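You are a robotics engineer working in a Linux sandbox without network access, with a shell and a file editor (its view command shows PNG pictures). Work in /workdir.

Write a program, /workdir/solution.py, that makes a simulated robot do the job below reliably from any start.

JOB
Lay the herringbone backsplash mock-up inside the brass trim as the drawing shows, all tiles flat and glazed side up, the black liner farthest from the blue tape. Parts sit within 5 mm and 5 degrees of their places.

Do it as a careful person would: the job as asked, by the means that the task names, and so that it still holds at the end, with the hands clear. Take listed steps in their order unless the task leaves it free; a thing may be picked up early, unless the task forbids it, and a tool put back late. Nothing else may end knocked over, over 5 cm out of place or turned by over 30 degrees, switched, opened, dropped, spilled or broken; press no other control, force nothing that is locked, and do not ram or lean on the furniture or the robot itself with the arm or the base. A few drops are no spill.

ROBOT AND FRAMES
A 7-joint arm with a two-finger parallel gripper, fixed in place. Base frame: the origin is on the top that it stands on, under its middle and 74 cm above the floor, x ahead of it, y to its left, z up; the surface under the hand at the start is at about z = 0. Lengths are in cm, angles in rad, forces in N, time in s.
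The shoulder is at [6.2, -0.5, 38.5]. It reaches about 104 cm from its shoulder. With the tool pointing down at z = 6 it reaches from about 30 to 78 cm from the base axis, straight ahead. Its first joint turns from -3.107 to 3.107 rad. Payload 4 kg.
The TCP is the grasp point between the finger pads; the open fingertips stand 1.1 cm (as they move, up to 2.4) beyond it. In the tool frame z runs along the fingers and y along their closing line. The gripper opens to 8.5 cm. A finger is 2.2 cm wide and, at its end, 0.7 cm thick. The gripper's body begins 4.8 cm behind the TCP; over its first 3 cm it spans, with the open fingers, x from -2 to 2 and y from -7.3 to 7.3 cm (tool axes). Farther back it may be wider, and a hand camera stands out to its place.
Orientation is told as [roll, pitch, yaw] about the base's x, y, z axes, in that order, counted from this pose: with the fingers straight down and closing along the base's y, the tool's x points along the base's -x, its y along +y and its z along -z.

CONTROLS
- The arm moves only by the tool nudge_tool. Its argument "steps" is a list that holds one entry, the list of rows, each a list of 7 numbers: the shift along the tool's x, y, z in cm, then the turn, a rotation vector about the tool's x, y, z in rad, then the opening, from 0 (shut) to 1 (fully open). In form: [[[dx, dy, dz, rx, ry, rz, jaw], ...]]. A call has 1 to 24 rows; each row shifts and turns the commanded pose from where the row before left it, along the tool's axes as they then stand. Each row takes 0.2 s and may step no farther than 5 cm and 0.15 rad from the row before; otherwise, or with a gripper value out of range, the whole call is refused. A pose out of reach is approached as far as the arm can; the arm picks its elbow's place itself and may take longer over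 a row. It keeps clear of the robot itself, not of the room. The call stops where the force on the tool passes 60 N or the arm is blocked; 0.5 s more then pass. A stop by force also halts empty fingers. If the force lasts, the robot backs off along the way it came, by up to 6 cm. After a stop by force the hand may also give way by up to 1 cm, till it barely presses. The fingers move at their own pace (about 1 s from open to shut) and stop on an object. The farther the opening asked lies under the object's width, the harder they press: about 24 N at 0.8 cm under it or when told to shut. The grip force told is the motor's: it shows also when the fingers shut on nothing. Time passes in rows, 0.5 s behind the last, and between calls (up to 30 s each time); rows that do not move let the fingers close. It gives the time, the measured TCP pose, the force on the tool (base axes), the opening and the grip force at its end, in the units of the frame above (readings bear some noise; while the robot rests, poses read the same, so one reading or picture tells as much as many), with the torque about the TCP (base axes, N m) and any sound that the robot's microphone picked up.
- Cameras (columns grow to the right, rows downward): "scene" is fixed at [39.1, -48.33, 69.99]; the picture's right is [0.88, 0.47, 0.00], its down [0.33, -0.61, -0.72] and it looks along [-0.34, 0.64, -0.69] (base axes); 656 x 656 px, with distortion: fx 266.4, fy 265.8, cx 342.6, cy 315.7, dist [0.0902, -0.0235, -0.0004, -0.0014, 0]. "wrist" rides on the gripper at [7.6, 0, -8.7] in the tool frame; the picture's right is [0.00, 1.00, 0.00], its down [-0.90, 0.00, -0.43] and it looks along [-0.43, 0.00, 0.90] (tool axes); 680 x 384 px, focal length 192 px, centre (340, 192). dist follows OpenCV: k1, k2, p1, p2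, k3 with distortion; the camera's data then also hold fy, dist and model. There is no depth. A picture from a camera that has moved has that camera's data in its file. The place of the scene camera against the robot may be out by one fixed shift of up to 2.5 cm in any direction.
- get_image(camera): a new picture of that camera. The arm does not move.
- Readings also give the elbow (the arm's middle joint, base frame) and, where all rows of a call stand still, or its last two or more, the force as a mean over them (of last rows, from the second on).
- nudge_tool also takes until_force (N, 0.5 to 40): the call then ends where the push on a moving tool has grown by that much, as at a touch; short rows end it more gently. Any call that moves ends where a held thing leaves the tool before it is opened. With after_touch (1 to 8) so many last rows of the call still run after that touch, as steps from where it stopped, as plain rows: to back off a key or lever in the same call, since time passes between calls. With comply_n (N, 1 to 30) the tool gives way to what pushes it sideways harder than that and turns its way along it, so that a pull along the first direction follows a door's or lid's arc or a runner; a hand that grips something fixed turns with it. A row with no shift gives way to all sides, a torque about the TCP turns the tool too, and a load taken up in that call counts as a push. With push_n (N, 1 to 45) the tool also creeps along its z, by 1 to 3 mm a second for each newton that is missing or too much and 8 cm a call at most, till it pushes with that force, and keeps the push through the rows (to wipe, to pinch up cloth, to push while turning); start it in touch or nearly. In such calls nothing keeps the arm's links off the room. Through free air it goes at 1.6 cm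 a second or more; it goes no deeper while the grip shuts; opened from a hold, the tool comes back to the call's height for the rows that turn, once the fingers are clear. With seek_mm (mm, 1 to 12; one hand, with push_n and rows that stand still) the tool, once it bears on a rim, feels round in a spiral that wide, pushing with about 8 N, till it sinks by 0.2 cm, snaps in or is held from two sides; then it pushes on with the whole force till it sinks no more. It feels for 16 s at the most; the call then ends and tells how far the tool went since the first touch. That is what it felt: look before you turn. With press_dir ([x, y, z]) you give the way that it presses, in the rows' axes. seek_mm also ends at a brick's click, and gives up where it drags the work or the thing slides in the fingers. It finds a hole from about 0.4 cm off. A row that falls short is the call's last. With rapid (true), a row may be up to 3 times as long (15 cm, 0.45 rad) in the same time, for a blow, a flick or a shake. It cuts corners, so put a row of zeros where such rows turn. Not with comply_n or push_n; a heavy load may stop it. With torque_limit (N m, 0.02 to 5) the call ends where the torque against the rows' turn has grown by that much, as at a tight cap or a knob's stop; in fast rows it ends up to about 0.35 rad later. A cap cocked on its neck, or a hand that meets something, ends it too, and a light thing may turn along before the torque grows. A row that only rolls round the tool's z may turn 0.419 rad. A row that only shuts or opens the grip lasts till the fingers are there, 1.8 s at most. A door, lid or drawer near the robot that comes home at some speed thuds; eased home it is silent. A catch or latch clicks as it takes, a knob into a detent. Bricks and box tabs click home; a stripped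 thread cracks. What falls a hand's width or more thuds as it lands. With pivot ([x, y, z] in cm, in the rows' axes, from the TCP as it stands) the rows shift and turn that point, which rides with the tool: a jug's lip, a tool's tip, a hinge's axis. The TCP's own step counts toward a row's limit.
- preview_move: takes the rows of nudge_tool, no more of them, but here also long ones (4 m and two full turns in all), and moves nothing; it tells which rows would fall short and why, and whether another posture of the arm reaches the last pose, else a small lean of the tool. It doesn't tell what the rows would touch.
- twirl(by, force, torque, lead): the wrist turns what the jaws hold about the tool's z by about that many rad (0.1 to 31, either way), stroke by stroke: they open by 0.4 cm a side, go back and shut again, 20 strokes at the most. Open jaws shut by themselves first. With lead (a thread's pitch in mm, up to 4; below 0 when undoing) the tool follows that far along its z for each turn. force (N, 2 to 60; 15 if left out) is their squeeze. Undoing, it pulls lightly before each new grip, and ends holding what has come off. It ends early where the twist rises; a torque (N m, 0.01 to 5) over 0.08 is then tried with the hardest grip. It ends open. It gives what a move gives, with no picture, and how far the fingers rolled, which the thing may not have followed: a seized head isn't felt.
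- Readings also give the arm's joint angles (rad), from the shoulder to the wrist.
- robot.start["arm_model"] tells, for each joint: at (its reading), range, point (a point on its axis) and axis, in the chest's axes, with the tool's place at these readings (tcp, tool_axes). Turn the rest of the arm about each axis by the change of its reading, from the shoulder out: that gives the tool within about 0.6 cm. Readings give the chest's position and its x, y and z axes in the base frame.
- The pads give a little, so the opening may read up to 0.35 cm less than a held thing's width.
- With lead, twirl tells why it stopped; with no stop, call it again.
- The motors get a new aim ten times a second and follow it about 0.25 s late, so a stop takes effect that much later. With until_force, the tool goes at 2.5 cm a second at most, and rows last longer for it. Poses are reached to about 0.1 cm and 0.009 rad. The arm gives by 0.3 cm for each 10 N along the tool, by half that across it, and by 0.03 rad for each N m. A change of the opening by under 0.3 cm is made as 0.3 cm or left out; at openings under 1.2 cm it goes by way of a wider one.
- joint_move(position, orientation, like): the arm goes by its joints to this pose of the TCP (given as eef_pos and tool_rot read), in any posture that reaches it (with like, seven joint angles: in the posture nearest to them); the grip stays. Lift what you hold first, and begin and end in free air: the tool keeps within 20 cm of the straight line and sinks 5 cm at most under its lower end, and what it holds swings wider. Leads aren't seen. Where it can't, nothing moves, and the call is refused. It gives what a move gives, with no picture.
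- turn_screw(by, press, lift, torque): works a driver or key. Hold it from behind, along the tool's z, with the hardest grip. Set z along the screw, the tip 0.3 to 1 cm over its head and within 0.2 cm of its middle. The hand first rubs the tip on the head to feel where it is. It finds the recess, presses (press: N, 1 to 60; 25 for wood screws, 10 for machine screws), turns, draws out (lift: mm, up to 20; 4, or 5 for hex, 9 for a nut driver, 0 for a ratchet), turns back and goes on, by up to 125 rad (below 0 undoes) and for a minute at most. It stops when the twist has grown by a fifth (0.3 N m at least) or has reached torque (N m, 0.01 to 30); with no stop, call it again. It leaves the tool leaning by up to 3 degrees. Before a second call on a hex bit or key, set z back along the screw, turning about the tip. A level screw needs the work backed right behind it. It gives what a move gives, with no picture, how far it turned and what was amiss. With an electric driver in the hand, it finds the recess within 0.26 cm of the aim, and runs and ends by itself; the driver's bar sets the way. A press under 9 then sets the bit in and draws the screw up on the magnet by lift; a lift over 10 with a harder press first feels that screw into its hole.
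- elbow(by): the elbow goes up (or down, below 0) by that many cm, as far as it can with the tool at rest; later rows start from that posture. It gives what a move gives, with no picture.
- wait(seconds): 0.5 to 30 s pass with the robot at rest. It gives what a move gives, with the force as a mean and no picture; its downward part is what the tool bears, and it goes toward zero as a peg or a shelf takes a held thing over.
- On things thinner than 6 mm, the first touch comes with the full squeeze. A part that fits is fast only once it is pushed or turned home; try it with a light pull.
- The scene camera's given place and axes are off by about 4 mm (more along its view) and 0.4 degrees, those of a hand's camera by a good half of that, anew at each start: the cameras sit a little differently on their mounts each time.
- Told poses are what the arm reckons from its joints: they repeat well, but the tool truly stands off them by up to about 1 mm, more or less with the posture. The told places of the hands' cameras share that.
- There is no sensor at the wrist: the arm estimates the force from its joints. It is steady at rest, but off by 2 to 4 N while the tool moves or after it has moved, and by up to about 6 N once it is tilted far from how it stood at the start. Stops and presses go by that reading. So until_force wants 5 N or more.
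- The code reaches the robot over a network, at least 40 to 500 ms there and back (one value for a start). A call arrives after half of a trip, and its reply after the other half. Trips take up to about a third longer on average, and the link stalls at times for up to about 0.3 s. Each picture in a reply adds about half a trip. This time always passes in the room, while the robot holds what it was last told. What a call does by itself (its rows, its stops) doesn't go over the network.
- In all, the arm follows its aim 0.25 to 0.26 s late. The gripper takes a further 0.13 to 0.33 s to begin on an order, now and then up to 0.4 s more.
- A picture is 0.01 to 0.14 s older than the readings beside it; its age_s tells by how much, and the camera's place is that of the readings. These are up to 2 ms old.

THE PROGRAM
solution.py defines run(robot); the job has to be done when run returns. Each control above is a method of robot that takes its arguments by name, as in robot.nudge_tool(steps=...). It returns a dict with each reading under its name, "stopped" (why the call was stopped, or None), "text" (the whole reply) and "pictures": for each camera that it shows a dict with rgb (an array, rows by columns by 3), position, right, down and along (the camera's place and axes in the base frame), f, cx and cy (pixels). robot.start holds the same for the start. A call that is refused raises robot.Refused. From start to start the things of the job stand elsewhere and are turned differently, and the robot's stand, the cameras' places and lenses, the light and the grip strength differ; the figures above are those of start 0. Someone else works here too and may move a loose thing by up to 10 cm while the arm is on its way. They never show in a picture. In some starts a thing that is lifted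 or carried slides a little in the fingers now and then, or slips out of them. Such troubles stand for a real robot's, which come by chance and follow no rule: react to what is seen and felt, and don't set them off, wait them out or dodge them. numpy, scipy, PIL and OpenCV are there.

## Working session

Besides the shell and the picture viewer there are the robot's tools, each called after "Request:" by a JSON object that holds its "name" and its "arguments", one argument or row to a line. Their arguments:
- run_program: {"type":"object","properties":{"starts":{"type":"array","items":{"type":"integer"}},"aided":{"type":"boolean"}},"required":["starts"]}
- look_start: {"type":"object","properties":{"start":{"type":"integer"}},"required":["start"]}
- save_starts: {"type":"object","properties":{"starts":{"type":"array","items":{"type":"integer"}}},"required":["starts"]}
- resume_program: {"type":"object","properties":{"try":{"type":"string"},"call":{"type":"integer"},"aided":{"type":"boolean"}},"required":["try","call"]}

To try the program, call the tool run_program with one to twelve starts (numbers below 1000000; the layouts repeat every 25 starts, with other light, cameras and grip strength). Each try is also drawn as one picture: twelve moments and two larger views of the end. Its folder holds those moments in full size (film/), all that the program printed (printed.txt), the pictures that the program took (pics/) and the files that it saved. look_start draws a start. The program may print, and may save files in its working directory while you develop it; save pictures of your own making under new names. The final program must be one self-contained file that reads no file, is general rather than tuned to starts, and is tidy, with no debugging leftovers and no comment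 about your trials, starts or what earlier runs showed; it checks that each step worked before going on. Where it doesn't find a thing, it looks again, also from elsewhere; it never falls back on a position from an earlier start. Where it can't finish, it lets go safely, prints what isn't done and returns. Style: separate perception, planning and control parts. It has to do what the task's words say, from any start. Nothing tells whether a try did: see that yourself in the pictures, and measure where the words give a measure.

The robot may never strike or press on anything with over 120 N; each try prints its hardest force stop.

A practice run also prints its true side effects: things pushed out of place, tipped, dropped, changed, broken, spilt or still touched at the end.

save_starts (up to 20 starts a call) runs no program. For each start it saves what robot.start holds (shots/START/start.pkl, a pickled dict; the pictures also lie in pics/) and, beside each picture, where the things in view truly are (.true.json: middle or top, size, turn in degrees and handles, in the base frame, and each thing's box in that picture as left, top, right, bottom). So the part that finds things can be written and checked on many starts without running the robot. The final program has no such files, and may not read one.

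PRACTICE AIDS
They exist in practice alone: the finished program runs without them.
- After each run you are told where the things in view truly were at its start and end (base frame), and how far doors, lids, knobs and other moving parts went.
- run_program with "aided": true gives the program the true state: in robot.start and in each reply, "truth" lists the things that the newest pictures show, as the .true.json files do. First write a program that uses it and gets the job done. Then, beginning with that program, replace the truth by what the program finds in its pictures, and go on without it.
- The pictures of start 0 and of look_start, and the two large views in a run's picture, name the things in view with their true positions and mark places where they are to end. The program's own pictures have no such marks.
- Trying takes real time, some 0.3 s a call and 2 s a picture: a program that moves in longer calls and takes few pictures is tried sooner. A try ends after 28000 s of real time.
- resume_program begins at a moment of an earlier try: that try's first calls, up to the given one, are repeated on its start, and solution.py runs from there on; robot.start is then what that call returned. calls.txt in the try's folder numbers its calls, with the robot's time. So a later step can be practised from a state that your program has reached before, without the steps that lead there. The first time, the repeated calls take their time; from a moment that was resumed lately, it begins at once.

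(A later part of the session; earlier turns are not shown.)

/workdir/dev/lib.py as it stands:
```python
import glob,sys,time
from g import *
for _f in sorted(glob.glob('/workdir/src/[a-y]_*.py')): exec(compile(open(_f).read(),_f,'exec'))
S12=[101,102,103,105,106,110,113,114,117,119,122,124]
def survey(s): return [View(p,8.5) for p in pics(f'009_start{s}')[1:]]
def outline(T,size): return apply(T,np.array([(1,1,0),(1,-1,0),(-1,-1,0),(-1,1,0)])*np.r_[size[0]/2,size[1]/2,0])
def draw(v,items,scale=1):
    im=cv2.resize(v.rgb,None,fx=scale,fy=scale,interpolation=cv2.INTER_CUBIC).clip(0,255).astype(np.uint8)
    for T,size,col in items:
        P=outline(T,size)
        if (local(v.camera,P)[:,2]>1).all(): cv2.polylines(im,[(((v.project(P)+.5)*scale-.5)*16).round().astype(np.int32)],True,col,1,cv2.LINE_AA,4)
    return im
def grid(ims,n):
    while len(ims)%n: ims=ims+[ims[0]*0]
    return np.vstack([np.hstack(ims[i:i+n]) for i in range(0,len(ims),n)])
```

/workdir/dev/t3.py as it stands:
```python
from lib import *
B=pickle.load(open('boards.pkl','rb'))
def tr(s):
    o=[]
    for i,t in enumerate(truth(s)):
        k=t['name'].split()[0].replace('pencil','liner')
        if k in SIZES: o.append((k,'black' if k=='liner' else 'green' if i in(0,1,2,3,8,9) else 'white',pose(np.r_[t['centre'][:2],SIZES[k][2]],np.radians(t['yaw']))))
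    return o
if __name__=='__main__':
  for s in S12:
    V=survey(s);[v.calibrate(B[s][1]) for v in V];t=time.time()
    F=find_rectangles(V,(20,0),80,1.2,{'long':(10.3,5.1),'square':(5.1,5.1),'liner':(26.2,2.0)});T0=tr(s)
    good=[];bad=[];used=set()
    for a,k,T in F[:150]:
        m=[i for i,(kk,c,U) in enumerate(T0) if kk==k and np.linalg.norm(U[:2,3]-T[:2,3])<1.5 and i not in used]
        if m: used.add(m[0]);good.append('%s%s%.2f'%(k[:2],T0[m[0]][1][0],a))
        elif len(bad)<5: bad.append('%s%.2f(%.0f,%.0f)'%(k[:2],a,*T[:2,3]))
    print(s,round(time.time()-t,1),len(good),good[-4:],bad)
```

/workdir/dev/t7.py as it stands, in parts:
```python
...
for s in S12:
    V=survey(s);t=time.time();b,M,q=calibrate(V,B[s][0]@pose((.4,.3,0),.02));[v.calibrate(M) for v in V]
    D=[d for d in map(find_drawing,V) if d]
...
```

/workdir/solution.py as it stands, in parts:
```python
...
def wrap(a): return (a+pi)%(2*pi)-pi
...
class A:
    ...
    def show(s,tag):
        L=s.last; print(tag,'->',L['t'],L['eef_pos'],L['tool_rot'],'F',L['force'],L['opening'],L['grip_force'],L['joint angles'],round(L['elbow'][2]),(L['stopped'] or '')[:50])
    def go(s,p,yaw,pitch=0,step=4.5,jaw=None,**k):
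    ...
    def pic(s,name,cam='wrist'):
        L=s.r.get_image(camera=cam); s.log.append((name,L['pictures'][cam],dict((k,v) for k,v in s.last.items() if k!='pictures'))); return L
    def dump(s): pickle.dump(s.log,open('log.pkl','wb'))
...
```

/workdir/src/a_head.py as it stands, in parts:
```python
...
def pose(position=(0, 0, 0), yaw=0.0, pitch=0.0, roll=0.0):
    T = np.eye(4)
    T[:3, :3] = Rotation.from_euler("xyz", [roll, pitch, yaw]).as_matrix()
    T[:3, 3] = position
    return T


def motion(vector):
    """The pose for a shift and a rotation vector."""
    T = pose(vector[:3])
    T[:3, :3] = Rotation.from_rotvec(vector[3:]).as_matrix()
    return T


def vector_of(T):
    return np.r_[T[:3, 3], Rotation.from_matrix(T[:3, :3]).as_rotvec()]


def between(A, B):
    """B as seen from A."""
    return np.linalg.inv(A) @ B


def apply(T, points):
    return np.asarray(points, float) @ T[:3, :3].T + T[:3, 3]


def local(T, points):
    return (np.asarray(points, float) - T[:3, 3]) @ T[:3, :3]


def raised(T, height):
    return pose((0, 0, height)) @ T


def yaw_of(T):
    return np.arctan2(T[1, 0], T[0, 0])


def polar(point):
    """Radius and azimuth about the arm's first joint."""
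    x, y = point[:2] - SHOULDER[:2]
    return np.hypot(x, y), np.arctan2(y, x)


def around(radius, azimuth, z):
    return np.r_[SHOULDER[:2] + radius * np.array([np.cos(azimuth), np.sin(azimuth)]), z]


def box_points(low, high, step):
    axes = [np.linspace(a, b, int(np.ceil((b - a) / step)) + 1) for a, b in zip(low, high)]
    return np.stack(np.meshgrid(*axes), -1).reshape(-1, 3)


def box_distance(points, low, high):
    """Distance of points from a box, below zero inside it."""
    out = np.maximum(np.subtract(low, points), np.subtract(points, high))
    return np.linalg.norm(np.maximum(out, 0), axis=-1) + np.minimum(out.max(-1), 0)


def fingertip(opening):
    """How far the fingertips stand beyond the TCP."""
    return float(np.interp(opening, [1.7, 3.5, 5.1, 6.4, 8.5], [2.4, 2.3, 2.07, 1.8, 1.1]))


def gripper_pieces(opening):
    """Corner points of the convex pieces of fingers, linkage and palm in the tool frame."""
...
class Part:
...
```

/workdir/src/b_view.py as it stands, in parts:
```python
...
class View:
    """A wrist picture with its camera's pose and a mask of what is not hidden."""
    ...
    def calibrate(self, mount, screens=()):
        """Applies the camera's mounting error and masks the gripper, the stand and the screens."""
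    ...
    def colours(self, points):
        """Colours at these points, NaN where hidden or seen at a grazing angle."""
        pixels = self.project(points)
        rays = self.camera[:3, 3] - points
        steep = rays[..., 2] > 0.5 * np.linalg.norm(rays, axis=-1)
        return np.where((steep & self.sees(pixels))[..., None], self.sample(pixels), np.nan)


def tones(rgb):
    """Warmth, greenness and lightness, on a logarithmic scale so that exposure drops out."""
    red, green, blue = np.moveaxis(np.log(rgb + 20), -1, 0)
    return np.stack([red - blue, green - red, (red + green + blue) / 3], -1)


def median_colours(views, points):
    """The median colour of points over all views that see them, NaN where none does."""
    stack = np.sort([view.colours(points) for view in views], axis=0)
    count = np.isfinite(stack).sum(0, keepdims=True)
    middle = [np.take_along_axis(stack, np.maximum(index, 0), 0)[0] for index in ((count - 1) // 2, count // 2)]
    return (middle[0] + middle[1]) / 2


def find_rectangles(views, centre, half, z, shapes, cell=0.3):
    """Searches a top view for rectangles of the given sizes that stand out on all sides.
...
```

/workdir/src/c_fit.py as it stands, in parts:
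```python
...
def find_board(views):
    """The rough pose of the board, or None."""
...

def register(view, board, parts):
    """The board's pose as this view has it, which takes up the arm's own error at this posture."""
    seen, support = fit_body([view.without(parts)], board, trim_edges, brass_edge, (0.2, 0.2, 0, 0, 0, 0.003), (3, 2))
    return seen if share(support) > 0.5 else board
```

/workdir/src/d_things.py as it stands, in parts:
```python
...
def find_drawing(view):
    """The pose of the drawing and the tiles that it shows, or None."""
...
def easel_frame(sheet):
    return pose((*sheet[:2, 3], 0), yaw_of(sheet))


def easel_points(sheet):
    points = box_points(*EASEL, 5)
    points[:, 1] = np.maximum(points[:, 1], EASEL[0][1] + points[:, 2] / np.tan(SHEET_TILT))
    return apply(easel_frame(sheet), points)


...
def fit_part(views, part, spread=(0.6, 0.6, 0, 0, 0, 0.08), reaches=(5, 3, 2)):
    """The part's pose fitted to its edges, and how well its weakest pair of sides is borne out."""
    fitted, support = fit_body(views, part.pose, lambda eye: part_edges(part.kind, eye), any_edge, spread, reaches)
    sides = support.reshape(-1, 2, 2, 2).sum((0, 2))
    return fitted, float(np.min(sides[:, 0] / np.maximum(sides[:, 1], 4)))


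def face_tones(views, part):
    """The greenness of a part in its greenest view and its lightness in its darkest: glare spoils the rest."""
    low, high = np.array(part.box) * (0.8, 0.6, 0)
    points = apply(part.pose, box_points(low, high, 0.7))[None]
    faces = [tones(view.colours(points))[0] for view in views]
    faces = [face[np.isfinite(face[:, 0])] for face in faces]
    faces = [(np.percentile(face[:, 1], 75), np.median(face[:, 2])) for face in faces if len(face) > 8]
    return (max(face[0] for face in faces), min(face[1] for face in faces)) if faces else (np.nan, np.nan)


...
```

```bash
cd /workdir/src && python3 - <<'E'
s=open('d_things.py').read()
a=s.index('def face_tones')
s=s[:a]+'''def board_grey(views, board):
    """The tones of the bare board, which serve as the neutral reference."""
    points = apply(board, box_points((-10, -8, 0), (10, 8, 0), 1))[None]
    return np.nanmedian(tones(median_colours(views, points))[0], 0)


def colour_of(views, part, grey):
    """The colour of a part's face, going by its greenest and darkest spots since glare spoils the rest."""
    points = apply(part.pose, box_points(*np.array(part.box) * (0.85, 0.7, 0), 0.5))[None]
    faces = [tones(view.colours(points))[0] - grey for view in views]
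    faces = [face[np.isfinite(face[:, 0])] for face in faces]
    faces = [face for face in faces if len(face) > 12]
    if not faces:
        return None
    if part.kind == "liner":
        return "black" if min(np.percentile(face[:, 2], 20) for face in faces) < -0.2 else None
    return "green" if max(np.percentile(face[:, 1], 85) for face in faces) > 0.1 else "white"


def find_parts(views, centre, half, grey, is_free):
    """The parts that lie on the table round centre, the clearest first. is_free(part) tells
    whether a part could lie there at all."""
    shapes = {"long": SIZES["long"][:2], "square": SIZES["square"][:2], "liner": (26.2, 2.0)}
    parts = []
    for score, kind, T in find_rectangles(views, centre, half, SIZES["long"][2], shapes):
        part = Part(kind, None, raised(T, SIZES[kind][2] - T[2, 3]))
        if score < 0.55 or not is_free(part) or any(other.distance(part.points(1)).min() < -0.6 for other in parts):
            continue
        part.pose, support = fit_part(views, part)
        part.colour = colour_of(views, part, grey)
        if support > 0.3 and part.colour:
            parts.append(part)
    return parts
'''
open('d_things.py','w').write(s)
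E
cat > e_plan.py <<'E'


# ----------------------------------------------------------------------------- planning

PITCH = 5.15          # tiles are laid a little closer than drawn, which leaves room for the last ones
MARGIN = 0.18         # between the trim and the first row or column
BITE = 0.8            # height of the fingertips over the bottom of a part that is to be laid
FINGER_GAP = 0.12     # between the fingertips and what lies under them


@dataclass(eq=False)
class Slot:
    """A place on the board: place.pose is in the board's frame, part is what lies there."""
    place: Part
    part: Part = None

    def __str__(self):
        x, y = self.place.pose[:2, 3]
        return f"{self.place.colour} {self.place.kind} at {x:+.0f}, {y:+.0f} cm from the board's middle"


def plan_slots(pattern, side):
    """The slots in laying order: from one corner by the tape, so that each part comes to lie against
    its neighbours from the far side and from side (1: the right, -1: the left). The liner is last."""
    def inward(cell):
        return (cell[0] if side > 0 else COLUMNS - 1 - cell[0]), cell[1]

    waiting = [(colour, [inward(cell) for cell in cells]) for colour, cells in pattern]
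    slots, filled = [], set()
    while waiting:
        ready = [(colour, cells) for colour, cells in waiting
                 if all(below in filled or below in cells or min(below) < 0
                        for i, j in cells for below in ((i - 1, j), (i, j - 1)))]
        colour, cells = min(ready, key=lambda tile: min(cell[::-1] for cell in tile[1]))
        waiting.remove((colour, cells))
        filled.update(cells)
        x, y = (np.mean(cells, 0) + 0.5) * PITCH + MARGIN - FIELD_HALF
        kind = "long" if len(cells) == 2 else "square"
        upright = cells[0][1] != cells[-1][1]
        slots.append(Slot(Part(kind, colour, pose((side * x, y, SIZES[kind][2]), upright * np.pi / 2))))
    _, width, height = SIZES["liner"]
    y = MARGIN + ROWS * PITCH + width / 2 - FIELD_HALF[1]
    return slots + [Slot(Part("liner", "black", pose((0, y, height))))]


def tool_pose(position, heading, lean=0.0):
    """Fingers down and the camera towards heading; a positive lean points the fingers towards it too."""
    return pose(position, heading, -lean) @ np.diag([1.0, -1, -1, 1])


def backed_off(tool, distance):
    return tool @ pose((0, 0, -distance))


def twist_of(tool):
    """About the angle of the last joint: zero with the camera on the outer side."""
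    return wrap(yaw_of(tool) - polar(backed_off(tool, HAND)[:3, 3])[1])


def in_reach(tool):
    wrist = backed_off(tool, HAND)[:3, 3]
    return 24.75 < np.linalg.norm(wrist - SHOULDER) < 71.8 and polar(wrist)[0] > 12 and abs(twist_of(tool)) < 2.45


def upright_posture(tool):
    """Joint angles near those that reach this pose with the elbow straight up."""
    wrist = backed_off(tool, HAND)[:3, 3]
    (radius, azimuth), span = polar(wrist), np.linalg.norm(wrist - SHOULDER)
    elbow = np.arccos(np.clip((span ** 2 - UPPER_ARM ** 2 - FOREARM ** 2) / (2 * UPPER_ARM * FOREARM), -1, 1))
    shoulder = np.arctan2(radius, wrist[2] - SHOULDER[2]) - np.arctan2(
        FOREARM * np.sin(elbow), UPPER_ARM + FOREARM * np.cos(elbow))
    pointing = np.arctan2(tool[:2, 2] @ (np.cos(azimuth), np.sin(azimuth)), -tool[2, 2])
    return [azimuth, shoulder, 0.0, elbow, 0.0, np.pi - shoulder - elbow - pointing, twist_of(tool)]


def hand_points(opening):
    """Points on the gripper, its cameras and the wrist in the tool frame."""
    boxes = [((-2, -6.5, -8), (2, 6.5, -5)), ((-6, -2.5, -12), (3, 2.5, -7)), ((3, -4.5, -11.5), (9.7, 4.5, -8.3)),
             ((-4.5, -4.7, -18), (8, 4.7, -14)), ((-4, -4, -30), (4, 4, -22))]
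    return np.vstack(gripper_pieces(opening) + [box_points(low, high, 4) for low, high in boxes])


class World:
    """What is known about the table: the board, the easel and the parts."""

    def __init__(self, board, sheet, slots):
        self.board, self.easel, self.slots = board, easel_frame(sheet), slots
        self.parts = []

    @property
    def loose(self):
        return [part for part in self.parts if all(part is not slot.part for slot in self.slots)]

    def off_board(self, points):
        return box_distance(local(self.board, points)[..., :2], -BOARD_HALF, BOARD_HALF)

    def clearance(self, points):
        """How far the points stay from the robot's stand and from the easel."""
        beside = local(self.easel, points)
        before = beside[..., 2] * np.cos(SHEET_TILT) - (beside[..., 1] - EASEL[0][1]) * np.sin(SHEET_TILT)
        easel = np.maximum(box_distance(beside, *EASEL), before).min()
        return min(easel - 0.5, *(box_distance(points, low, high).min() for low, high in STAND))

    def floor(self, points, but=None, margin=0.1):
        """The height of the highest thing under these points."""
        inside = box_distance(local(self.board, points)[..., :2], -FIELD_HALF, FIELD_HALF)
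        heights = [0.0] + [part.points()[:, 2].max() for part in self.parts
                           if part is not but and part.distance(points).min() < margin]
        if self.off_board(points).min() < margin:
            heights.append(self.board[2, 3] + TRIM_HEIGHT * np.any(np.abs(inside - TRIM_WIDTH / 2) < TRIM_WIDTH / 2 + margin))
        return max(heights)

    def admits(self, tool, opening):
        return in_reach(tool) and self.clearance(apply(tool, hand_points(opening))) > 0.6


def finger_prints(tool, narrow, wide):
    """Points on the last 1.5 cm of both fingers as they move between two openings."""
    tip = fingertip(narrow)
    points = box_points((-1.1, narrow / 2 + 0.05, tip - 1.5), (1.1, wide / 2 + 0.8, tip), 0.4)
    return apply(tool, np.vstack([points, points * (1, -1, 1)]))


@dataclass
class Grip:
    tool: np.ndarray
    opening: float
    final: bool       # whether the part can be laid from this grip, or has to be set down first


def plan_grip(world, part):
    """The best way to take a part, or None: upright by the top of its sides if possible."""
    length, width, height = SIZES[part.kind]
    bottom, options = part.pose[2, 3] - height, []
    shifts = {"long": (0, 1.5, -1.5, 3, -3), "square": (0, 0.8, -0.8), "liner": (2.5, 3.5, 0, -2.5, 5, -5)}[part.kind]
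    leans = np.arange(-0.75, 0.76, 0.075)
    for turn, (rank, shift), lean in itertools.product(part.turns, enumerate(shifts), leans):
        level = abs(lean) < 0.01
        for bite, gap in itertools.product((BITE, height - 0.6) if level else (0.25,), (0.7, 0.35)):
            final = level and bite == BITE and rank < (2 if part.kind == "liner" else 3)
            frame = part.pose @ turn
            heading = yaw_of(frame)
            touch = tool_pose(np.r_[apply(frame, (shift, 0, 0))[:2], bottom + bite + 1.1 * abs(np.sin(lean))], heading, lean)
            tool = backed_off(touch, fingertip(width))
            cost = 5 * (not final) + 6 * abs(lean) + 0.5 * abs(shift - shifts[0]) + 2 * (gap < 0.5) + 0.2 * abs(twist_of(tool))
            options.append((cost, bite, Grip(tool, width + 2 * gap, final)))
    for _, bite, grip in sorted(options, key=lambda option: option[0]):
        if (all(world.admits(backed_off(grip.tool, back), grip.opening) for back in (0, 3.5, 7))
                and world.floor(finger_prints(grip.tool, width, grip.opening), part) < bottom + bite - 0.08):
            return grip
    return None


def plan_hold(world, part, held, target):
    """The pose like target (or turned to look the same) in which the arm can best hold the part, or None.
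    held is the part's pose in the tool frame."""
    options = []
    for turn in part.turns:
        tool = target @ turn @ np.linalg.inv(held)
        width = SIZES[part.kind][1]
        if all(world.admits(raised(tool, up), width + 1) for up in (0, 3, 6)):
            options.append((world.floor(finger_prints(tool, width, width + 0.8), part) + 0.2 * abs(twist_of(tool)), target @ turn))
    return min(options, key=lambda option: option[0])[1] if options else None


def plan_rest(world, part, held, tool):
    """A free spot on the table from which the part can be taken upright, or None."""
    corners = np.vstack([other.points() for other in world.parts] + [apply(world.board, box_points(
        (*-BOARD_HALF, 0), (*BOARD_HALF, 0), 40))])
    table = cv2.convexHull(corners[:, :2].astype(np.float32))
    start, options = tool @ held, []
    for radius, azimuth, twist in itertools.product(range(30, 66, 3), np.arange(-2.2, 2.2, 0.08), (0, 0.8, -0.8, 1.5)):
        spot = pose(around(radius, azimuth, SIZES[part.kind][2]), azimuth + twist)
        if cv2.pointPolygonTest(table, tuple(spot[:2, 3]), True) > -3:
            options.append((np.linalg.norm(spot[:2, 3] - start[:2, 3]) + 4 * abs(twist), spot))
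    for _, spot in sorted(options, key=lambda option: option[0]):
        low, high = np.array(part.box)
        room = apply(spot, box_points(low - (1, 2.5, 0), high + (1, 2.5, 0), 1))
        if world.floor(room, part, 0.6) == 0 and world.clearance(room) > 3:
            target = plan_hold(world, part, held, spot)
            if target is not None:
                return target
    return None


def plan_shove(world, part, direction, distance):
    """The tool's poses at the start and the end of a push on the side of a part, and the opening; or None.
    direction is a unit vector along one of the part's axes."""
    half = np.array(SIZES[part.kind][:2]) / 2
    axis = np.argmax(np.abs(direction @ part.pose[:3, :2]))
    opening = float(np.clip(2 * half[1 - axis] - 2.2, 0, 6))
    top, options = part.pose[2, 3], []
    face = part.pose[:3, 3] - direction * half[axis]
    for tilt, facing in itertools.product(np.arange(-0.5, 0.51, 0.05), (1, -1)):
        options.append((abs(tilt), tilt, facing))
    for _, tilt, facing in sorted(options):
        def pusher(travel, lowest):
            middle = lowest + 1.1 * abs(np.sin(tilt))
            ahead = 1.1 * np.cos(tilt) + max(-np.tan(tilt), 0) * (top - lowest)
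            tip = np.r_[(face + direction * (travel - ahead))[:2], middle]
            heading = np.arctan2(facing * direction[1], facing * direction[0])
            return backed_off(tool_pose(tip, heading, facing * tilt), fingertip(opening))

        travels = np.linspace(-0.6, distance, 12)
        prints = np.vstack([finger_prints(pusher(travel, 0), opening, opening) for travel in travels])
        lowest = max(world.floor(prints, part), top - SIZES[part.kind][2]) + 0.2
        start, end = pusher(-0.6, lowest), pusher(distance, lowest)
        if lowest + 2.2 * max(np.sin(tilt), 0) < top - 0.2 and all(
                world.admits(tool, opening) for tool in (start, end, raised(start, 4), backed_off(end, 4))):
            return start, end, opening
    return None


def stance(tool):
    """A pose as radius, azimuth, height, turn against the azimuth, and lean."""
    radius, azimuth = polar(tool[:3, 3])
    wrist_azimuth = polar(backed_off(tool, HAND)[:3, 3])[1]
    turn = twist_of(tool) + wrap(wrist_azimuth - azimuth)
    return np.array([radius, azimuth, tool[2, 3], turn, np.arcsin(tool[2, 0])])


def plan_route(world, start, goal, height, opening, load=np.zeros((0, 3))):
    """Poses from start to goal that rise to height and swing round the stand. load holds the
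    points of a held part in the tool frame."""
    points = np.vstack([hand_points(opening), load])
    a, b = stance(start), stance(goal)
    needed = min(1.5, *(world.clearance(apply(tool, points)) - 0.2 for tool in (start, goal)))
    best = (-np.inf, None)
    for rise, radius in itertools.product((0, 4, 10, 26), (None, 33, 40, 28, 50)):
        over_a, over_b = (np.r_[end[:2], max(end[2], height + rise), end[3:]] for end in (a, b))
        via = [np.r_[radius, end[1], height + rise, end[3], 0] for end in (a, b) if radius]
        corners, path = [a, over_a, *via, over_b, b], []
        for here, there in zip(corners, corners[1:]):
            scale = (1, (here[0] + there[0]) / 2, 1, 25, 30)
            count = int(np.ceil(np.linalg.norm((there - here) * scale) / 3))
            path += [tool_pose(around(*s[:3]), s[1] + s[3], s[4]) for s in np.linspace(here, there, count + 1)[1:]]
        margin = min([world.clearance(apply(tool, points)) - needed - 5 * (not in_reach(tool)) for tool in path[:-1]],
                     default=0)
        if margin >= 0:
            return path[:-1] + [goal]
        best = max(best, (margin, path), key=lambda option: option[0])
    return best[1][:-1] + [goal]
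E
cat > f_ctrl.py <<'E'


# ----------------------------------------------------------------------------- control

class Unfinished(Exception):
    """The job cannot go on."""


class Setback(Exception):
    """A step did not work and is worth another try after a fresh look."""


class Arm:
    """Moves the tool to poses in the base frame and keeps track of the pose last commanded."""

    def __init__(self, robot):
        self.robot, self.reading = robot, robot.start
        self.aim = self.measured
        self.jaw = min(1.0, self.opening / FULL_OPENING)

    @property
    def measured(self):
        return pose(self.reading["eef_pos"], *self.reading["tool_rot"][::-1]) @ np.diag([-1.0, 1, -1, 1])

    @property
    def opening(self):
        return self.reading["opening"]

    def arrived(self, goal):
        """Takes in a reading after a move and tells whether the tool got to goal."""
        error = vector_of(between(goal, self.measured))
        there = not self.reading["stopped"] and np.linalg.norm(error[:3]) < 0.5 and np.linalg.norm(error[3:]) < 0.04
        self.aim = goal if there else self.measured
        return there

    def follow(self, poses, step=4.0, opening=None, **options):
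        """Goes through the poses in straight lines; returns whether the last one was reached."""
        if opening is not None:
            self.jaw = min(1.0, opening / FULL_OPENING)
        path = [self.aim]
        for goal in poses:
            start, change = path[-1], vector_of(between(path[-1], goal))
            count = int(max(np.linalg.norm(change[:3]) / step, np.linalg.norm(change[3:]) / 0.14)) + 1
            path += [start @ motion(change * (index + 1) / count) for index in range(count)]
        for first in range(0, len(path) - 1, 24):
            stretch = path[first:first + 25]
            rows = [[*map(float, vector_of(between(a, b))), float(self.jaw)] for a, b in zip(stretch, stretch[1:])]
            self.reading = self.robot.nudge_tool(steps=[rows], **options)
            if not self.arrived(stretch[-1]):
                return False
        return True

    def set_opening(self, opening):
        self.follow([self.aim], opening=opening)

    def swing(self, goal):
        """Goes to a pose in free air by the joints, into the posture with the elbow up."""
        angles = Rotation.from_matrix(goal[:3, :3] @ np.diag([-1.0, 1, -1])).as_euler("xyz")
        try:
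            self.reading = self.robot.joint_move(position=goal[:3, 3].tolist(), orientation=angles.tolist(),
                                                 like=[float(angle) for angle in upright_posture(goal)])
        except self.robot.Refused:
            return False
        return self.arrived(goal)

    def look(self, mount, screens):
        view = View(self.robot.get_image(camera="wrist")["pictures"]["wrist"], self.opening, mount, screens)
        error = vector_of(between(self.aim, view.tool))
        if np.linalg.norm(error[:3]) > 0.13 or np.linalg.norm(error[3:]) > 0.011:
            self.aim = view.tool
        return view


SURVEY_HEIGHT = 38.0
TRAVEL_HEIGHT = 9.5


class Tiler:
    """Does the job step by step and checks each step by sight or touch."""

    def __init__(self, robot):
        self.arm = Arm(robot)
        self.mount, self.screens = np.eye(4), []
        self.world = self.grey = self.side = None
        self.load = self.held = None

    # Looking round

    def look(self):
        return self.arm.look(self.mount, self.screens)

    def look_from_above(self, stations):
        """Views from high up, at stations given as radius, azimuth and lean."""
        if self.arm.aim[2, 3] < SURVEY_HEIGHT - 1:
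            self.arm.follow([raised(self.arm.aim, SURVEY_HEIGHT + 1 - self.arm.aim[2, 3])], opening=FULL_OPENING)
        if polar(self.arm.aim[:3, 3])[1] < 0:
            stations = stations[::-1]
        return [self.look() for radius, azimuth, lean in stations
                if self.arm.swing(tool_pose(around(radius, azimuth, SURVEY_HEIGHT), azimuth, lean))]

    def survey(self):
        """Finds the board, the drawing and the parts, and calibrates the camera on the trim."""
        views = self.look_from_above(FIRST_STATIONS)
        board = find_board(views)
        if board is None:
            views += self.look_from_above(OTHER_STATIONS)
            board = find_board(views)
        if board is None:
            raise Unfinished("the board was not found")
        board, self.mount, _ = calibrate(views, board)
        sheet, pattern = self.read_drawing(board, views)
        self.screens = [easel_points(sheet)]
        self.side = 1 if local(board, SHOULDER)[0] < 0 else -1
        self.world = World(board, sheet, plan_slots(pattern, self.side))
        views += self.look_at_board()
        self.world.board, self.mount, support = calibrate(views, self.world.board)
        if support < 0.6:
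            raise Unfinished("the trim could not be measured")
        for view in views:
            view.calibrate(self.mount, self.screens)
        self.grey = board_grey(views, self.world.board)
        self.take_stock(views)

    def read_drawing(self, board, views):
        """Looks beyond the board from where a person would stand, then further round."""
        for turn, (y, lean) in itertools.product((0, 0.6, -0.6, 1.3, -1.3), ((2, 0.7), (8, 0.6), (15, 0.5))):
            spot = apply(board @ pose(yaw=turn), (0, y, SURVEY_HEIGHT))
            tool = tool_pose(spot, yaw_of(board) + np.pi / 2 + turn, lean)
            if in_reach(tool) and self.arm.swing(tool):
                views.append(self.look())
                found = find_drawing(views[-1])
                if found:
                    return found
        raise Unfinished("the drawing could not be read")

    def look_at_board(self):
        """Close views of the board from both ends."""
        views = []
        radius, azimuth = polar(self.world.board[:3, 3])
        for turn in (1.5, -1.5):
            self.travel(tool_pose(around(max(radius, 28), azimuth, 17), azimuth + turn), FULL_OPENING, 17)
            views.append(self.look())
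        return views

    def is_free(self, part):
        return self.world.off_board(part.pose[:3, 3]) > 0 and self.world.clearance(part.pose[None, :3, 3]) > 0

    def take_stock(self, views):
        """Lists the parts that are still to be laid, looking again from elsewhere if the count is off."""
        world = self.world
        laid = [slot.part for slot in world.slots if slot.part]
        wanted = [(slot.place.kind, slot.place.colour) for slot in world.slots if not slot.part]
        for stations in ([], OTHER_STATIONS):
            views = views + (self.look_from_above(stations) if stations else [])
            missing, world.parts = list(wanted), list(laid)
            for part in find_parts(views, (20, 0), 80, self.grey, self.is_free):
                if (part.kind, part.colour) in missing:
                    missing.remove((part.kind, part.colour))
                    world.parts.append(part)
            if not missing:
                return

    def refresh(self, views, centre, half):
        """Updates the loose parts round centre; returns those that were seen."""
        found = find_parts(views, centre, half, self.grey, self.is_free)
        seen = []
        for reach in (2.5, 16):
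            for new in list(found):
                known = [(np.linalg.norm(part.pose[:2, 3] - new.pose[:2, 3]), part) for part in self.world.loose
                         if part.kind == new.kind and part not in seen and (reach < 5 or part.colour == new.colour)]
                distance, part = min(known, key=lambda option: option[0], default=(np.inf, None))
                if distance < reach:
                    part.pose = new.pose
                    seen.append(part)
                    found.remove(new)
        return seen

    # Moving

    def travel(self, goal, opening=None, height=TRAVEL_HEIGHT):
        load = np.zeros((0, 3))
        if self.load:
            load = self.load.at(self.held).points(3)
            height = max([self.world.board[2, 3] + 1.2] + [part.pose[2, 3] for part in self.world.parts
                                                           if part is not self.load]) + 1.3 + load[:, 2].max()
        width = self.arm.opening if opening is None else opening
        path = plan_route(self.world, self.arm.aim, goal, height, width, load)
        if not self.arm.follow(path, opening=opening):
            raise Setback("the arm did not get there")

    def feel_board(self):
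        """Touches the board with closed fingers to learn its height."""
        board = self.world.board
        radius, azimuth = polar(board[:3, 3])
        touch = tool_pose(around(max(radius, 27), azimuth, board[2, 3] + fingertip(0)), azimuth)
        self.travel(raised(touch, 0.5), 0)
        if not self.arm.follow([raised(touch, -0.6)], step=0.08, until_force=6):
            board[2, 3] = self.look().tool[2, 3] - fingertip(0)
        self.arm.follow([raised(self.arm.aim, 3)])

    def sight(self, part):
        """Looks at a part from where it can be taken; returns the grip."""
        for _ in range(5):
            grip = plan_grip(self.world, part)
            if grip is None:
                raise Setback("no grip")
            self.travel(backed_off(grip.tool, 7), grip.opening)
            views = [self.look()]
            if part not in self.refresh(views, part.pose[:2, 3], 22):
                self.travel(backed_off(grip.tool, 20), FULL_OPENING)
                if part not in self.refresh([self.look()], part.pose[:2, 3], 30):
                    raise Setback("part not seen")
                continue
            new = plan_grip(self.world, part)
            if new is not None:
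                change = vector_of(between(grip.tool, new.tool))
                if np.linalg.norm(change[:3]) < 3 and np.linalg.norm(change[3:]) < 0.3:
                    return new
        raise Setback("part keeps moving")

    def holds(self):
        return abs(self.arm.opening - SIZES[self.load.kind][1] + 0.1) < 0.35

    def pick(self, part):
        """Takes a part; returns whether it can be laid from this grip."""
        arm, grip = self.arm, self.sight(part)
        arm.follow([backed_off(grip.tool, 6), backed_off(grip.tool, 2.0)], opening=grip.opening)
        if not arm.follow([grip.tool], until_force=9):
            arm.follow([backed_off(arm.aim, 5)])
            raise Setback("the fingers met something")
        arm.set_opening(max(SIZES[part.kind][1] - 1.5, 0))
        self.load = part
        view = self.look()
        part.pose = min((part.pose @ turn for turn in part.turns), key=lambda T: -T[:3, 0] @ view.tool[:3, 0])
        seen, support = fit_part([view], part, (0.5, 0.3, 0.1, 0, 0.01, 0.04), (8, 4, 2))
        if not self.holds() or support < 0.3:
            self.let_go()
            raise Setback("the grip missed")
        self.held = between(view.tool, seen)
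        self.bias = seen[2, 3] - part.pose[2, 3]
        return grip.final

    def let_go(self):
        part, self.load = self.load, None
        part.pose = self.arm.aim @ self.held if self.held is not None else part.pose
        self.held = None
        self.arm.set_opening(SIZES[part.kind][1] + 0.8)
        self.arm.follow([backed_off(self.arm.aim, 2), backed_off(self.arm.aim, 6)])

    def check_load(self):
        """Looks at the held part; updates its pose in the fingers and returns the view and the board's pose in it."""
        view, part = self.look(), self.load
        if not self.holds():
            raise Setback("the part slipped out")
        seen, support = fit_part([view], part.at(view.tool @ self.held), (0.4, 0.02, 0.2, 0.01, 0.06, 0.004), (6, 3, 2))
        self.held = between(view.tool, seen)
        part.pose = seen
        return view, register(view, self.world.board, self.world.parts)

    def tool_for(self, target):
        return target @ np.linalg.inv(self.held)

    def set_aside(self):
        part = self.load
        target = plan_rest(self.world, part, self.held, self.arm.aim)
        if target is None:
            raise Unfinished("no room to set a part down")
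        self.travel(self.tool_for(raised(target, 2)))
        self.check_load()
        self.arm.follow([self.tool_for(raised(target, 0.05))], until_force=8)
        self.let_go()
        part.pose = target

    def lay(self, slot):
        """Brings the held part to its slot, or as near to it along its lane as the arm reaches."""
        world, arm, part = self.world, self.arm, self.load
        for lane in (0, *np.arange(2.0, 16, 0.5)):
            place = pose((0.12 * self.side * (lane > 0), lane, 0)) @ slot.place.pose
            target = plan_hold(world, part, self.held, world.board @ place)
            if target is not None:
                break
        else:
            raise Unfinished("a slot is out of reach")
        place = between(world.board, target)
        aside = pose((0.3 if part.kind == "liner" else 0.45 * self.side, 0.45, 0)) @ place
        self.travel(self.tool_for(world.board @ raised(aside, 2.0)))
        _, board = self.check_load()
        width = SIZES[part.kind][1]
        tool = self.tool_for(board @ place)
        tips = tool[2, 3] - fingertip(width)
        drop = max(0.1, world.floor(finger_prints(tool, width, width + 0.8), part) + FINGER_GAP - tips)
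        over_trim = world.floor(part.at(board @ aside).points(0.5)[:], part, 0.05) > board[2, 3] + 0.3
        glide = max(drop, 0.88 if over_trim else 0.4)
        path = [raised(aside, 2.0), raised(aside, glide)]
        if part.kind == "liner":
            along = np.sign(place[0, 0])
            dipped = raised(place, 0.8) @ pose(pitch=-0.035 * along)
            path += [pose((0.3, 0, 0)) @ raised(place, glide), pose((0.3, 0, 0)) @ dipped,
                     pose((-0.05, 0, 0)) @ dipped, pose((-0.05, 0, 0)) @ raised(place, drop)]
        else:
            path += [raised(place, glide), raised(place, drop)]
        tools = [self.tool_for(board @ step) for step in path]
        if not arm.follow([tool for tool in tools for _ in range(2)], step=0.4, until_force=12):
            raise Unfinished("blocked while laying")
        self.check_load()
        self.let_go()
        slot.part, part.pose = part, world.board @ place

    def measure(self, slot):
        """Looks at a part just laid; returns its offset from its slot in the board's frame."""
        world, part = self.world, slot.part
        view = self.look()
        board = register(view, world.board, world.parts)
        seen, support = fit_part([view], part.at(board @ between(world.board, part.pose)), (0.3, 0.3, 0, 0, 0, 0.04))
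        part.pose = world.board @ between(board, seen)
        return local(board, seen[:3, 3])[:2] - slot.place.pose[:2, 3], board, support

    def shove_home(self, slot, offset, board):
        world, arm, part = self.world, self.arm, slot.part
        here = part.at(board @ pose((*offset, 0)) @ slot.place.pose)
        world.parts.remove(part)
        shove = plan_shove(world, here, -board[:3, 1], offset[1])
        world.parts.append(part)
        if shove is None:
            raise Unfinished("a tile cannot be pushed home")
        start, end, opening = shove
        self.travel(raised(start, 2.5), opening)
        if not arm.follow([start], until_force=9):
            raise Unfinished("blocked before shove")
        across = pose(-offset[0] * board[:3, 0])
        before = pose(board[:3, 1] * min(2.0, offset[1])) @ end
        arm.follow([before, across @ end], step=0.5, until_force=15)
        away = pose(board[:3, 1] * 0.4) @ arm.aim
        arm.follow([away, away, backed_off(away, 6)])
        part.pose = world.board @ slot.place.pose

    def fill(self, slot):
        for _ in range(4):
            options = [(plan_grip(self.world, part), part) for part in self.world.loose
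                       if (part.kind, part.colour) == (slot.place.kind, slot.place.colour)]
            if not options:
                raise Unfinished("a part is missing")
            _, part = min(options, key=lambda option: (option[0] is None, not (option[0] and option[0].final),
                                                       np.linalg.norm(option[1].pose[:2, 3] - self.world.board[:2, 3])))
            try:
                if self.pick(part):
                    self.lay(slot)
                    offset, board, _ = self.measure(slot)
                    if offset[1] > 0.25:
                        self.shove_home(slot, offset, board)
                        self.measure(slot)
                    return
                self.set_aside()
            except Setback as trouble:
                raise Unfinished(str(trouble))

    def run(self):
        self.survey()
        self.feel_board()
        for slot in self.world.slots:
            self.fill(slot)
        self.look_at_board()


FIRST_STATIONS = [(33, 1.05, 0), (45, 1.05, 0.35), (45, 0, 0.35), (33, 0, 0), (33, -1.05, 0), (45, -1.05, 0.35)]
OTHER_STATIONS = [(36, 1.7, 0.1), (58, 1.3, 0), (58, 0.55, 0.1), (58, -0.5, 0.1), (56, -1.2, 0), (36, -1.8, 0.1)]


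def run(robot):
    tiler = Tiler(robot)
    try:
        tiler.run()
    except (Unfinished, Setback) as trouble:
        print("Not done:", trouble)
E
cat > z_debug.py <<'E'


# ---- development tracing (not part of the final build)
import time as _time, traceback as _tb, pickle as _pk
_LOG = []
_N = [0, 0]
def _f(x, d=0):
    if isinstance(x, np.ndarray) and x.shape == (4, 4):
        e = np.degrees(Rotation.from_matrix(x[:3, :3]).as_euler('xyz'))
        return '<%.2f %.2f %.2f|%.1f %.1f %.1f>' % (*x[:3, 3], wrap(e[0], 180), e[1], e[2])
    if isinstance(x, np.ndarray): return str(np.round(x, 2).tolist()) if x.size < 13 else 'arr'
    if isinstance(x, Part): return '%s-%s%s' % (x.colour, x.kind, _f(x.pose))
    if isinstance(x, Slot): return 'slot ' + _f(x.place)
    if isinstance(x, Grip): return 'grip%s o%.1f %s' % (_f(x.tool), x.opening, x.final)
    if isinstance(x, (float, np.floating)): return '%.2f' % x
    if isinstance(x, (list, tuple)): return '(' + ', '.join(_f(y) for y in x[:14]) + ')'
    if isinstance(x, (View, Tiler, World, Arm)): return type(x).__name__[0]
    return str(x)[:80]
def note(*a):
    _LOG.append(' '.join(x if isinstance(x, str) else _f(x) for x in a))
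def _trace(owner, name, after=None, args=True):
    fn = owner[name] if isinstance(owner, dict) else getattr(owner, name, None)
    if fn is None: return
    def w(*a, **k):
        if not isinstance(owner, dict): note('>' + name, *(a[1:] if args else ()))
        try: r = fn(*a, **k)
        except Exception as e:
            note('!' + name, repr(e)); raise
        if after: after(r, *a)
        return r
    if isinstance(owner, dict): owner[name] = w
    else: setattr(owner, name, w)
class _Robot:
    def __init__(s, r): s.r, s.start, s.Refused, s.truth = r, r.start, r.Refused, None
    def __getattr__(s, n):
        def w(**k):
            _N[0] += 1
            L = getattr(s.r, n)(**k)
            if n == 'get_image':
                _N[1] += 1; note('  #%d pic %d' % tuple(_N))
                if 'truth' in L: _TRUTH[_N[1]] = L['truth']
            elif 'eef_pos' in L:
                j = L['joint angles']
                note('  #%d %s t%.0f' % (_N[0], n[:5], L['t']), len(k['steps'][0]) if 'steps' in k else '', str(L['eef_pos']), 'F', np.array(L['force']).round(), 'o', L['opening'], 'j3 %.2f j5 %.2f j6 %.2f j7 %.2f' % (j[2], j[4], j[5], j[6]), ('STOP ' + L['stopped'][:150]) if L['stopped'] else '', 'SOUND ' + str(L['sound']) if L.get('sound') else '')
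            return L
        return w
_TRUTH, _VIEWS = {}, []
_run = run
def run(robot):
    G = globals()
    for n in vars(Tiler).copy():
        if n[0] != '_' and callable(getattr(Tiler, n)) and n not in _QUIET: _trace(Tiler, n, _AFTER.get(n), n not in ('take_stock', 'refresh', 'read_drawing', 'look_from_above'))
    _trace(G, 'calibrate', lambda r, *a: note('=calibrate', r[0], vector_of(r[1]) * [1, 1, 1, 100, 100, 100], r[2]))
    _trace(G, 'register', lambda r, v, b, *a: note('=register', between(b, r)))
    _trace(G, 'plan_shove', lambda r, *a: note('=shove', r))
    lk = Tiler.look
    def look(s):
        v = lk(s); _VIEWS.append(dict(n=_N[1], call=_N[0], opening=v.opening, mount=s.mount, held=s.held, load=s.load and s.load.kind, board=s.world and s.world.board.copy(), parts=s.world and [(p.kind, p.colour, p.pose.copy()) for p in s.world.parts], grey=s.grey, screens=s.screens)); return v
    Tiler.look = look
    t = _time.process_time()
    try: _run(_Robot(robot))
    except Exception: print(_tb.format_exc()[-600:]); note(_tb.format_exc())
    note('cpu', _time.process_time() - t)
    open('log.txt', 'w').write('\n'.join(_LOG) + '\n'); _pk.dump((_VIEWS, _TRUTH), open('views.pkl', 'wb'))
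_QUIET = ('look', 'is_free', 'holds', 'tool_for', 'run')
_AFTER = dict(take_stock=lambda r, s, *a: [note('=part', p) for p in s.world.parts],
              refresh=lambda r, s, *a: note('=seen', len(r)), sight=lambda r, s, p: note('=sight', p, r),
              pick=lambda r, s, *a: note('=held', s.held, getattr(s, 'bias', 0)), check_load=lambda r, s: note('=held', s.held, 'on board', between(r[1], s.load.pose)),
              measure=lambda r, s, *a: note('=offset', r), feel_board=lambda r, s: note('=board z', s.world.board[2, 3]))
E
cd ../dev && cat > mk.py <<'E'
import glob,sys
F=sorted(glob.glob('/workdir/src/[a-y]_*.py'))+([] if 'final' in sys.argv else ['/workdir/src/z_debug.py'])
s=''.join(open(f).read() for f in F);compile(s,'solution.py','exec');open('/workdir/solution.py','w').write(s);print(len(s.splitlines()),'lines')
E
python3 mk.py; cat > t8.py <<'E'
from t3 import *
for s in S12:
    V=survey(s);b,M=B[s];[v.calibrate(M) for v in V]
    D=[d for d in map(find_drawing,V) if d]
    if not D: continue
    sheet,pat=D[0];side=1 if local(b,SHOULDER)[0]<0 else -1
    W=World(b,sheet,plan_slots(pat,side));W.parts=[Part(*x) for x in tr(s)];o=[];t=time.time()
    for p in W.parts:
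        g=plan_grip(W,p)
        if g is None: o.append('%s(%.0f,%.0f):NONE'%(p.kind[:2],*p.pose[:2,3]))
        elif not g.final:
            r=plan_rest(W,p,between(g.tool,p.pose),g.tool)
            o.append('%s(%.0f,%.0f):lean%.2f->%s'%(p.kind[:2],*p.pose[:2,3],stance(g.tool)[4],r if r is None else r[:2,3].round().tolist()))
    L=[]
    for sl in W.slots:
        p=Part(sl.place.kind,sl.place.colour,b@sl.place.pose);held=between(tool_pose((2.5*(p.kind=='liner'),0,2.87),0),pose((0,0,SIZES[p.kind][2])))
        for lane in (0,*np.arange(2,16,.5)):
            T=plan_hold(W,p,held,b@pose((0,lane,0))@sl.place.pose)
            if T is not None: break
        if lane:
            sh=plan_shove(W,p.at(T),-b[:3,1],lane);L.append('%.1f/%s'%(lane,sh and round(stance(sh[1])[4],2)))
        W.parts.append(p)
    print(s,round(time.time()-t,1),o,L)
E
python3 t8.py
```

```text
1236 lines
101 1.0 ['lo(20,-4):lean-0.30->[38.0, -7.0]', 'lo(25,-12):lean-0.08->[28.0, -21.0]', 'lo(44,2):lean-0.00->[45.0, -2.0]', 'sq(22,71):lean0.07->[22.0, 61.0]'] ['5.5/-0.05']
103 0.6 ['lo(35,73):NONE', 'lo(21,-2):lean-0.30->[32.0, -15.0]', 'lo(13,-22):lean-0.08->[26.0, -22.0]'] ['5.5/-0.05']
105 0.6 ['lo(-6,-21):lean-0.08->[1.0, -36.0]'] ['5.5/-0.05', '5.5/-0.05', '2.0/0.0', '2.0/0.0', '2.0/0.0']
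106 0.6 ['lo(10,-19):lean-0.23->[11.0, -30.0]', 'sq(68,40):lean0.07->[61.0, 31.0]'] ['5.0/-0.05', '2.0/0.0']
113 0.7 ['lo(77,26):lean0.52->[65.0, 22.0]', 'lo(15,-18):lean-0.15->[6.0, -30.0]'] ['5.0/-0.05', '2.0/0.0']
114 1.2 ['lo(22,70):lean0.15->[22.0, 61.0]', 'lo(18,-16):lean-0.23->[28.0, -21.0]', 'sq(5,-15):lean-0.38->[9.0, -30.0]', 'sq(21,-8):lean-0.23->[29.0, -19.0]', 'li(30,32):lean-0.00->[18.0, 46.0]'] ['12.0/-0.25', '4.5/0.0', '8.0/-0.05', '7.5/-0.1', '2.0/0.0']
117 0.6 [] ['10.5/-0.2', '9.0/-0.15', '3.0/0.0', '4.5/-0.05', '3.5/0.0', '2.0/0.0']
119 1.0 ['lo(17,-19):lean-0.08->[1.0, -33.0]', 'sq(79,21):lean0.22->[41.0, 24.0]'] ['5.0/-0.05', '2.0/0.0']
122 0.5 [] ['6.0/-0.1', '7.5/-0.1', '2.0/0.0', '4.5/0.0', '5.0/-0.05']
124 0.8 ['lo(16,-10):lean-0.38->[9.0, -36.0]'] ['7.5/-0.15', '4.5/0.0', '5.5/-0.05']
```

Request:
{"name": "run_program", "arguments": {
  "starts": [104]
}}

```text
start 104: the program ran to its end; ended at 127 s after 69 calls; force stops 0; side effects: none; picture: runs/010_start104/film.png
truly, at the start (base frame, cm): long tile middle [37.4, 4.1, 0.6], turned -46.0 degrees; long tile middle [28.5, 18.7, 0.6], turned -167.0 degrees; long tile middle [46.5, -5.1, 0.6], turned -51.0 degrees; long tile middle [61.6, -12.0, 0.6], turned -22.0 degrees; long tile middle [-23.3, -41.8, 0.6], turned 24.0 degrees; long tile middle [-2.7, -34.0, 0.6], turned -63.0 degrees; long tile middle [13.3, -47.2, 0.6], turned 100.0 degrees; long tile middle [2.0, -50.2, 0.6], turned 132.0 degrees; square tile middle [53.0, 5.4, 0.6], turned 40.0 degrees; square tile middle [46.4, 24.4, 0.6], turned 155.0 degrees; square tile middle [-10.0, -45.2, 0.6], turned 165.0 degrees; square tile middle [4.8, -65.3, 0.6], turned -176.0 degrees; pencil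 liner middle [36.4, -10.5, 1.0], turned -42.0 degrees; tile drawing middle [47.4, -38.4, 13.3], turned -139.0 degrees
truly, at the end (base frame, cm): long tile middle [37.4, 4.1, 0.6], turned -46.0 degrees; long tile middle [28.5, 18.7, 0.6], turned -167.0 degrees; long tile middle [21.8, -11.1, 1.9], turned 45.0 degrees; long tile middle [61.6, -12.0, 0.6], turned -22.0 degrees; long tile middle [-23.3, -41.8, 0.6], turned 24.0 degrees; long tile middle [-2.7, -34.0, 0.6], turned -63.0 degrees; long tile middle [9.5, -43.9, 0.6], turned 99.0 degrees; long tile middle [2.0, -50.2, 0.6], turned 132.0 degrees; square tile middle [53.0, 5.4, 0.6], turned 40.0 degrees; square tile middle [46.4, 24.4, 0.6], turned 155.0 degrees; square tile middle [19.7, -20.1, 1.9], turned -141.0 degrees; square tile middle [4.8, -65.3, 0.6], turned -176.0 degrees; pencil liner middle [36.4, -10.5, 1.0], turned -42.0 degrees; tile drawing middle [47.4, -38.4, 13.3], turned -139.0 degrees; filler tub middle [12.0, -82.7, 3.7], turned -135.0 degrees
Not done: the grip missed
```

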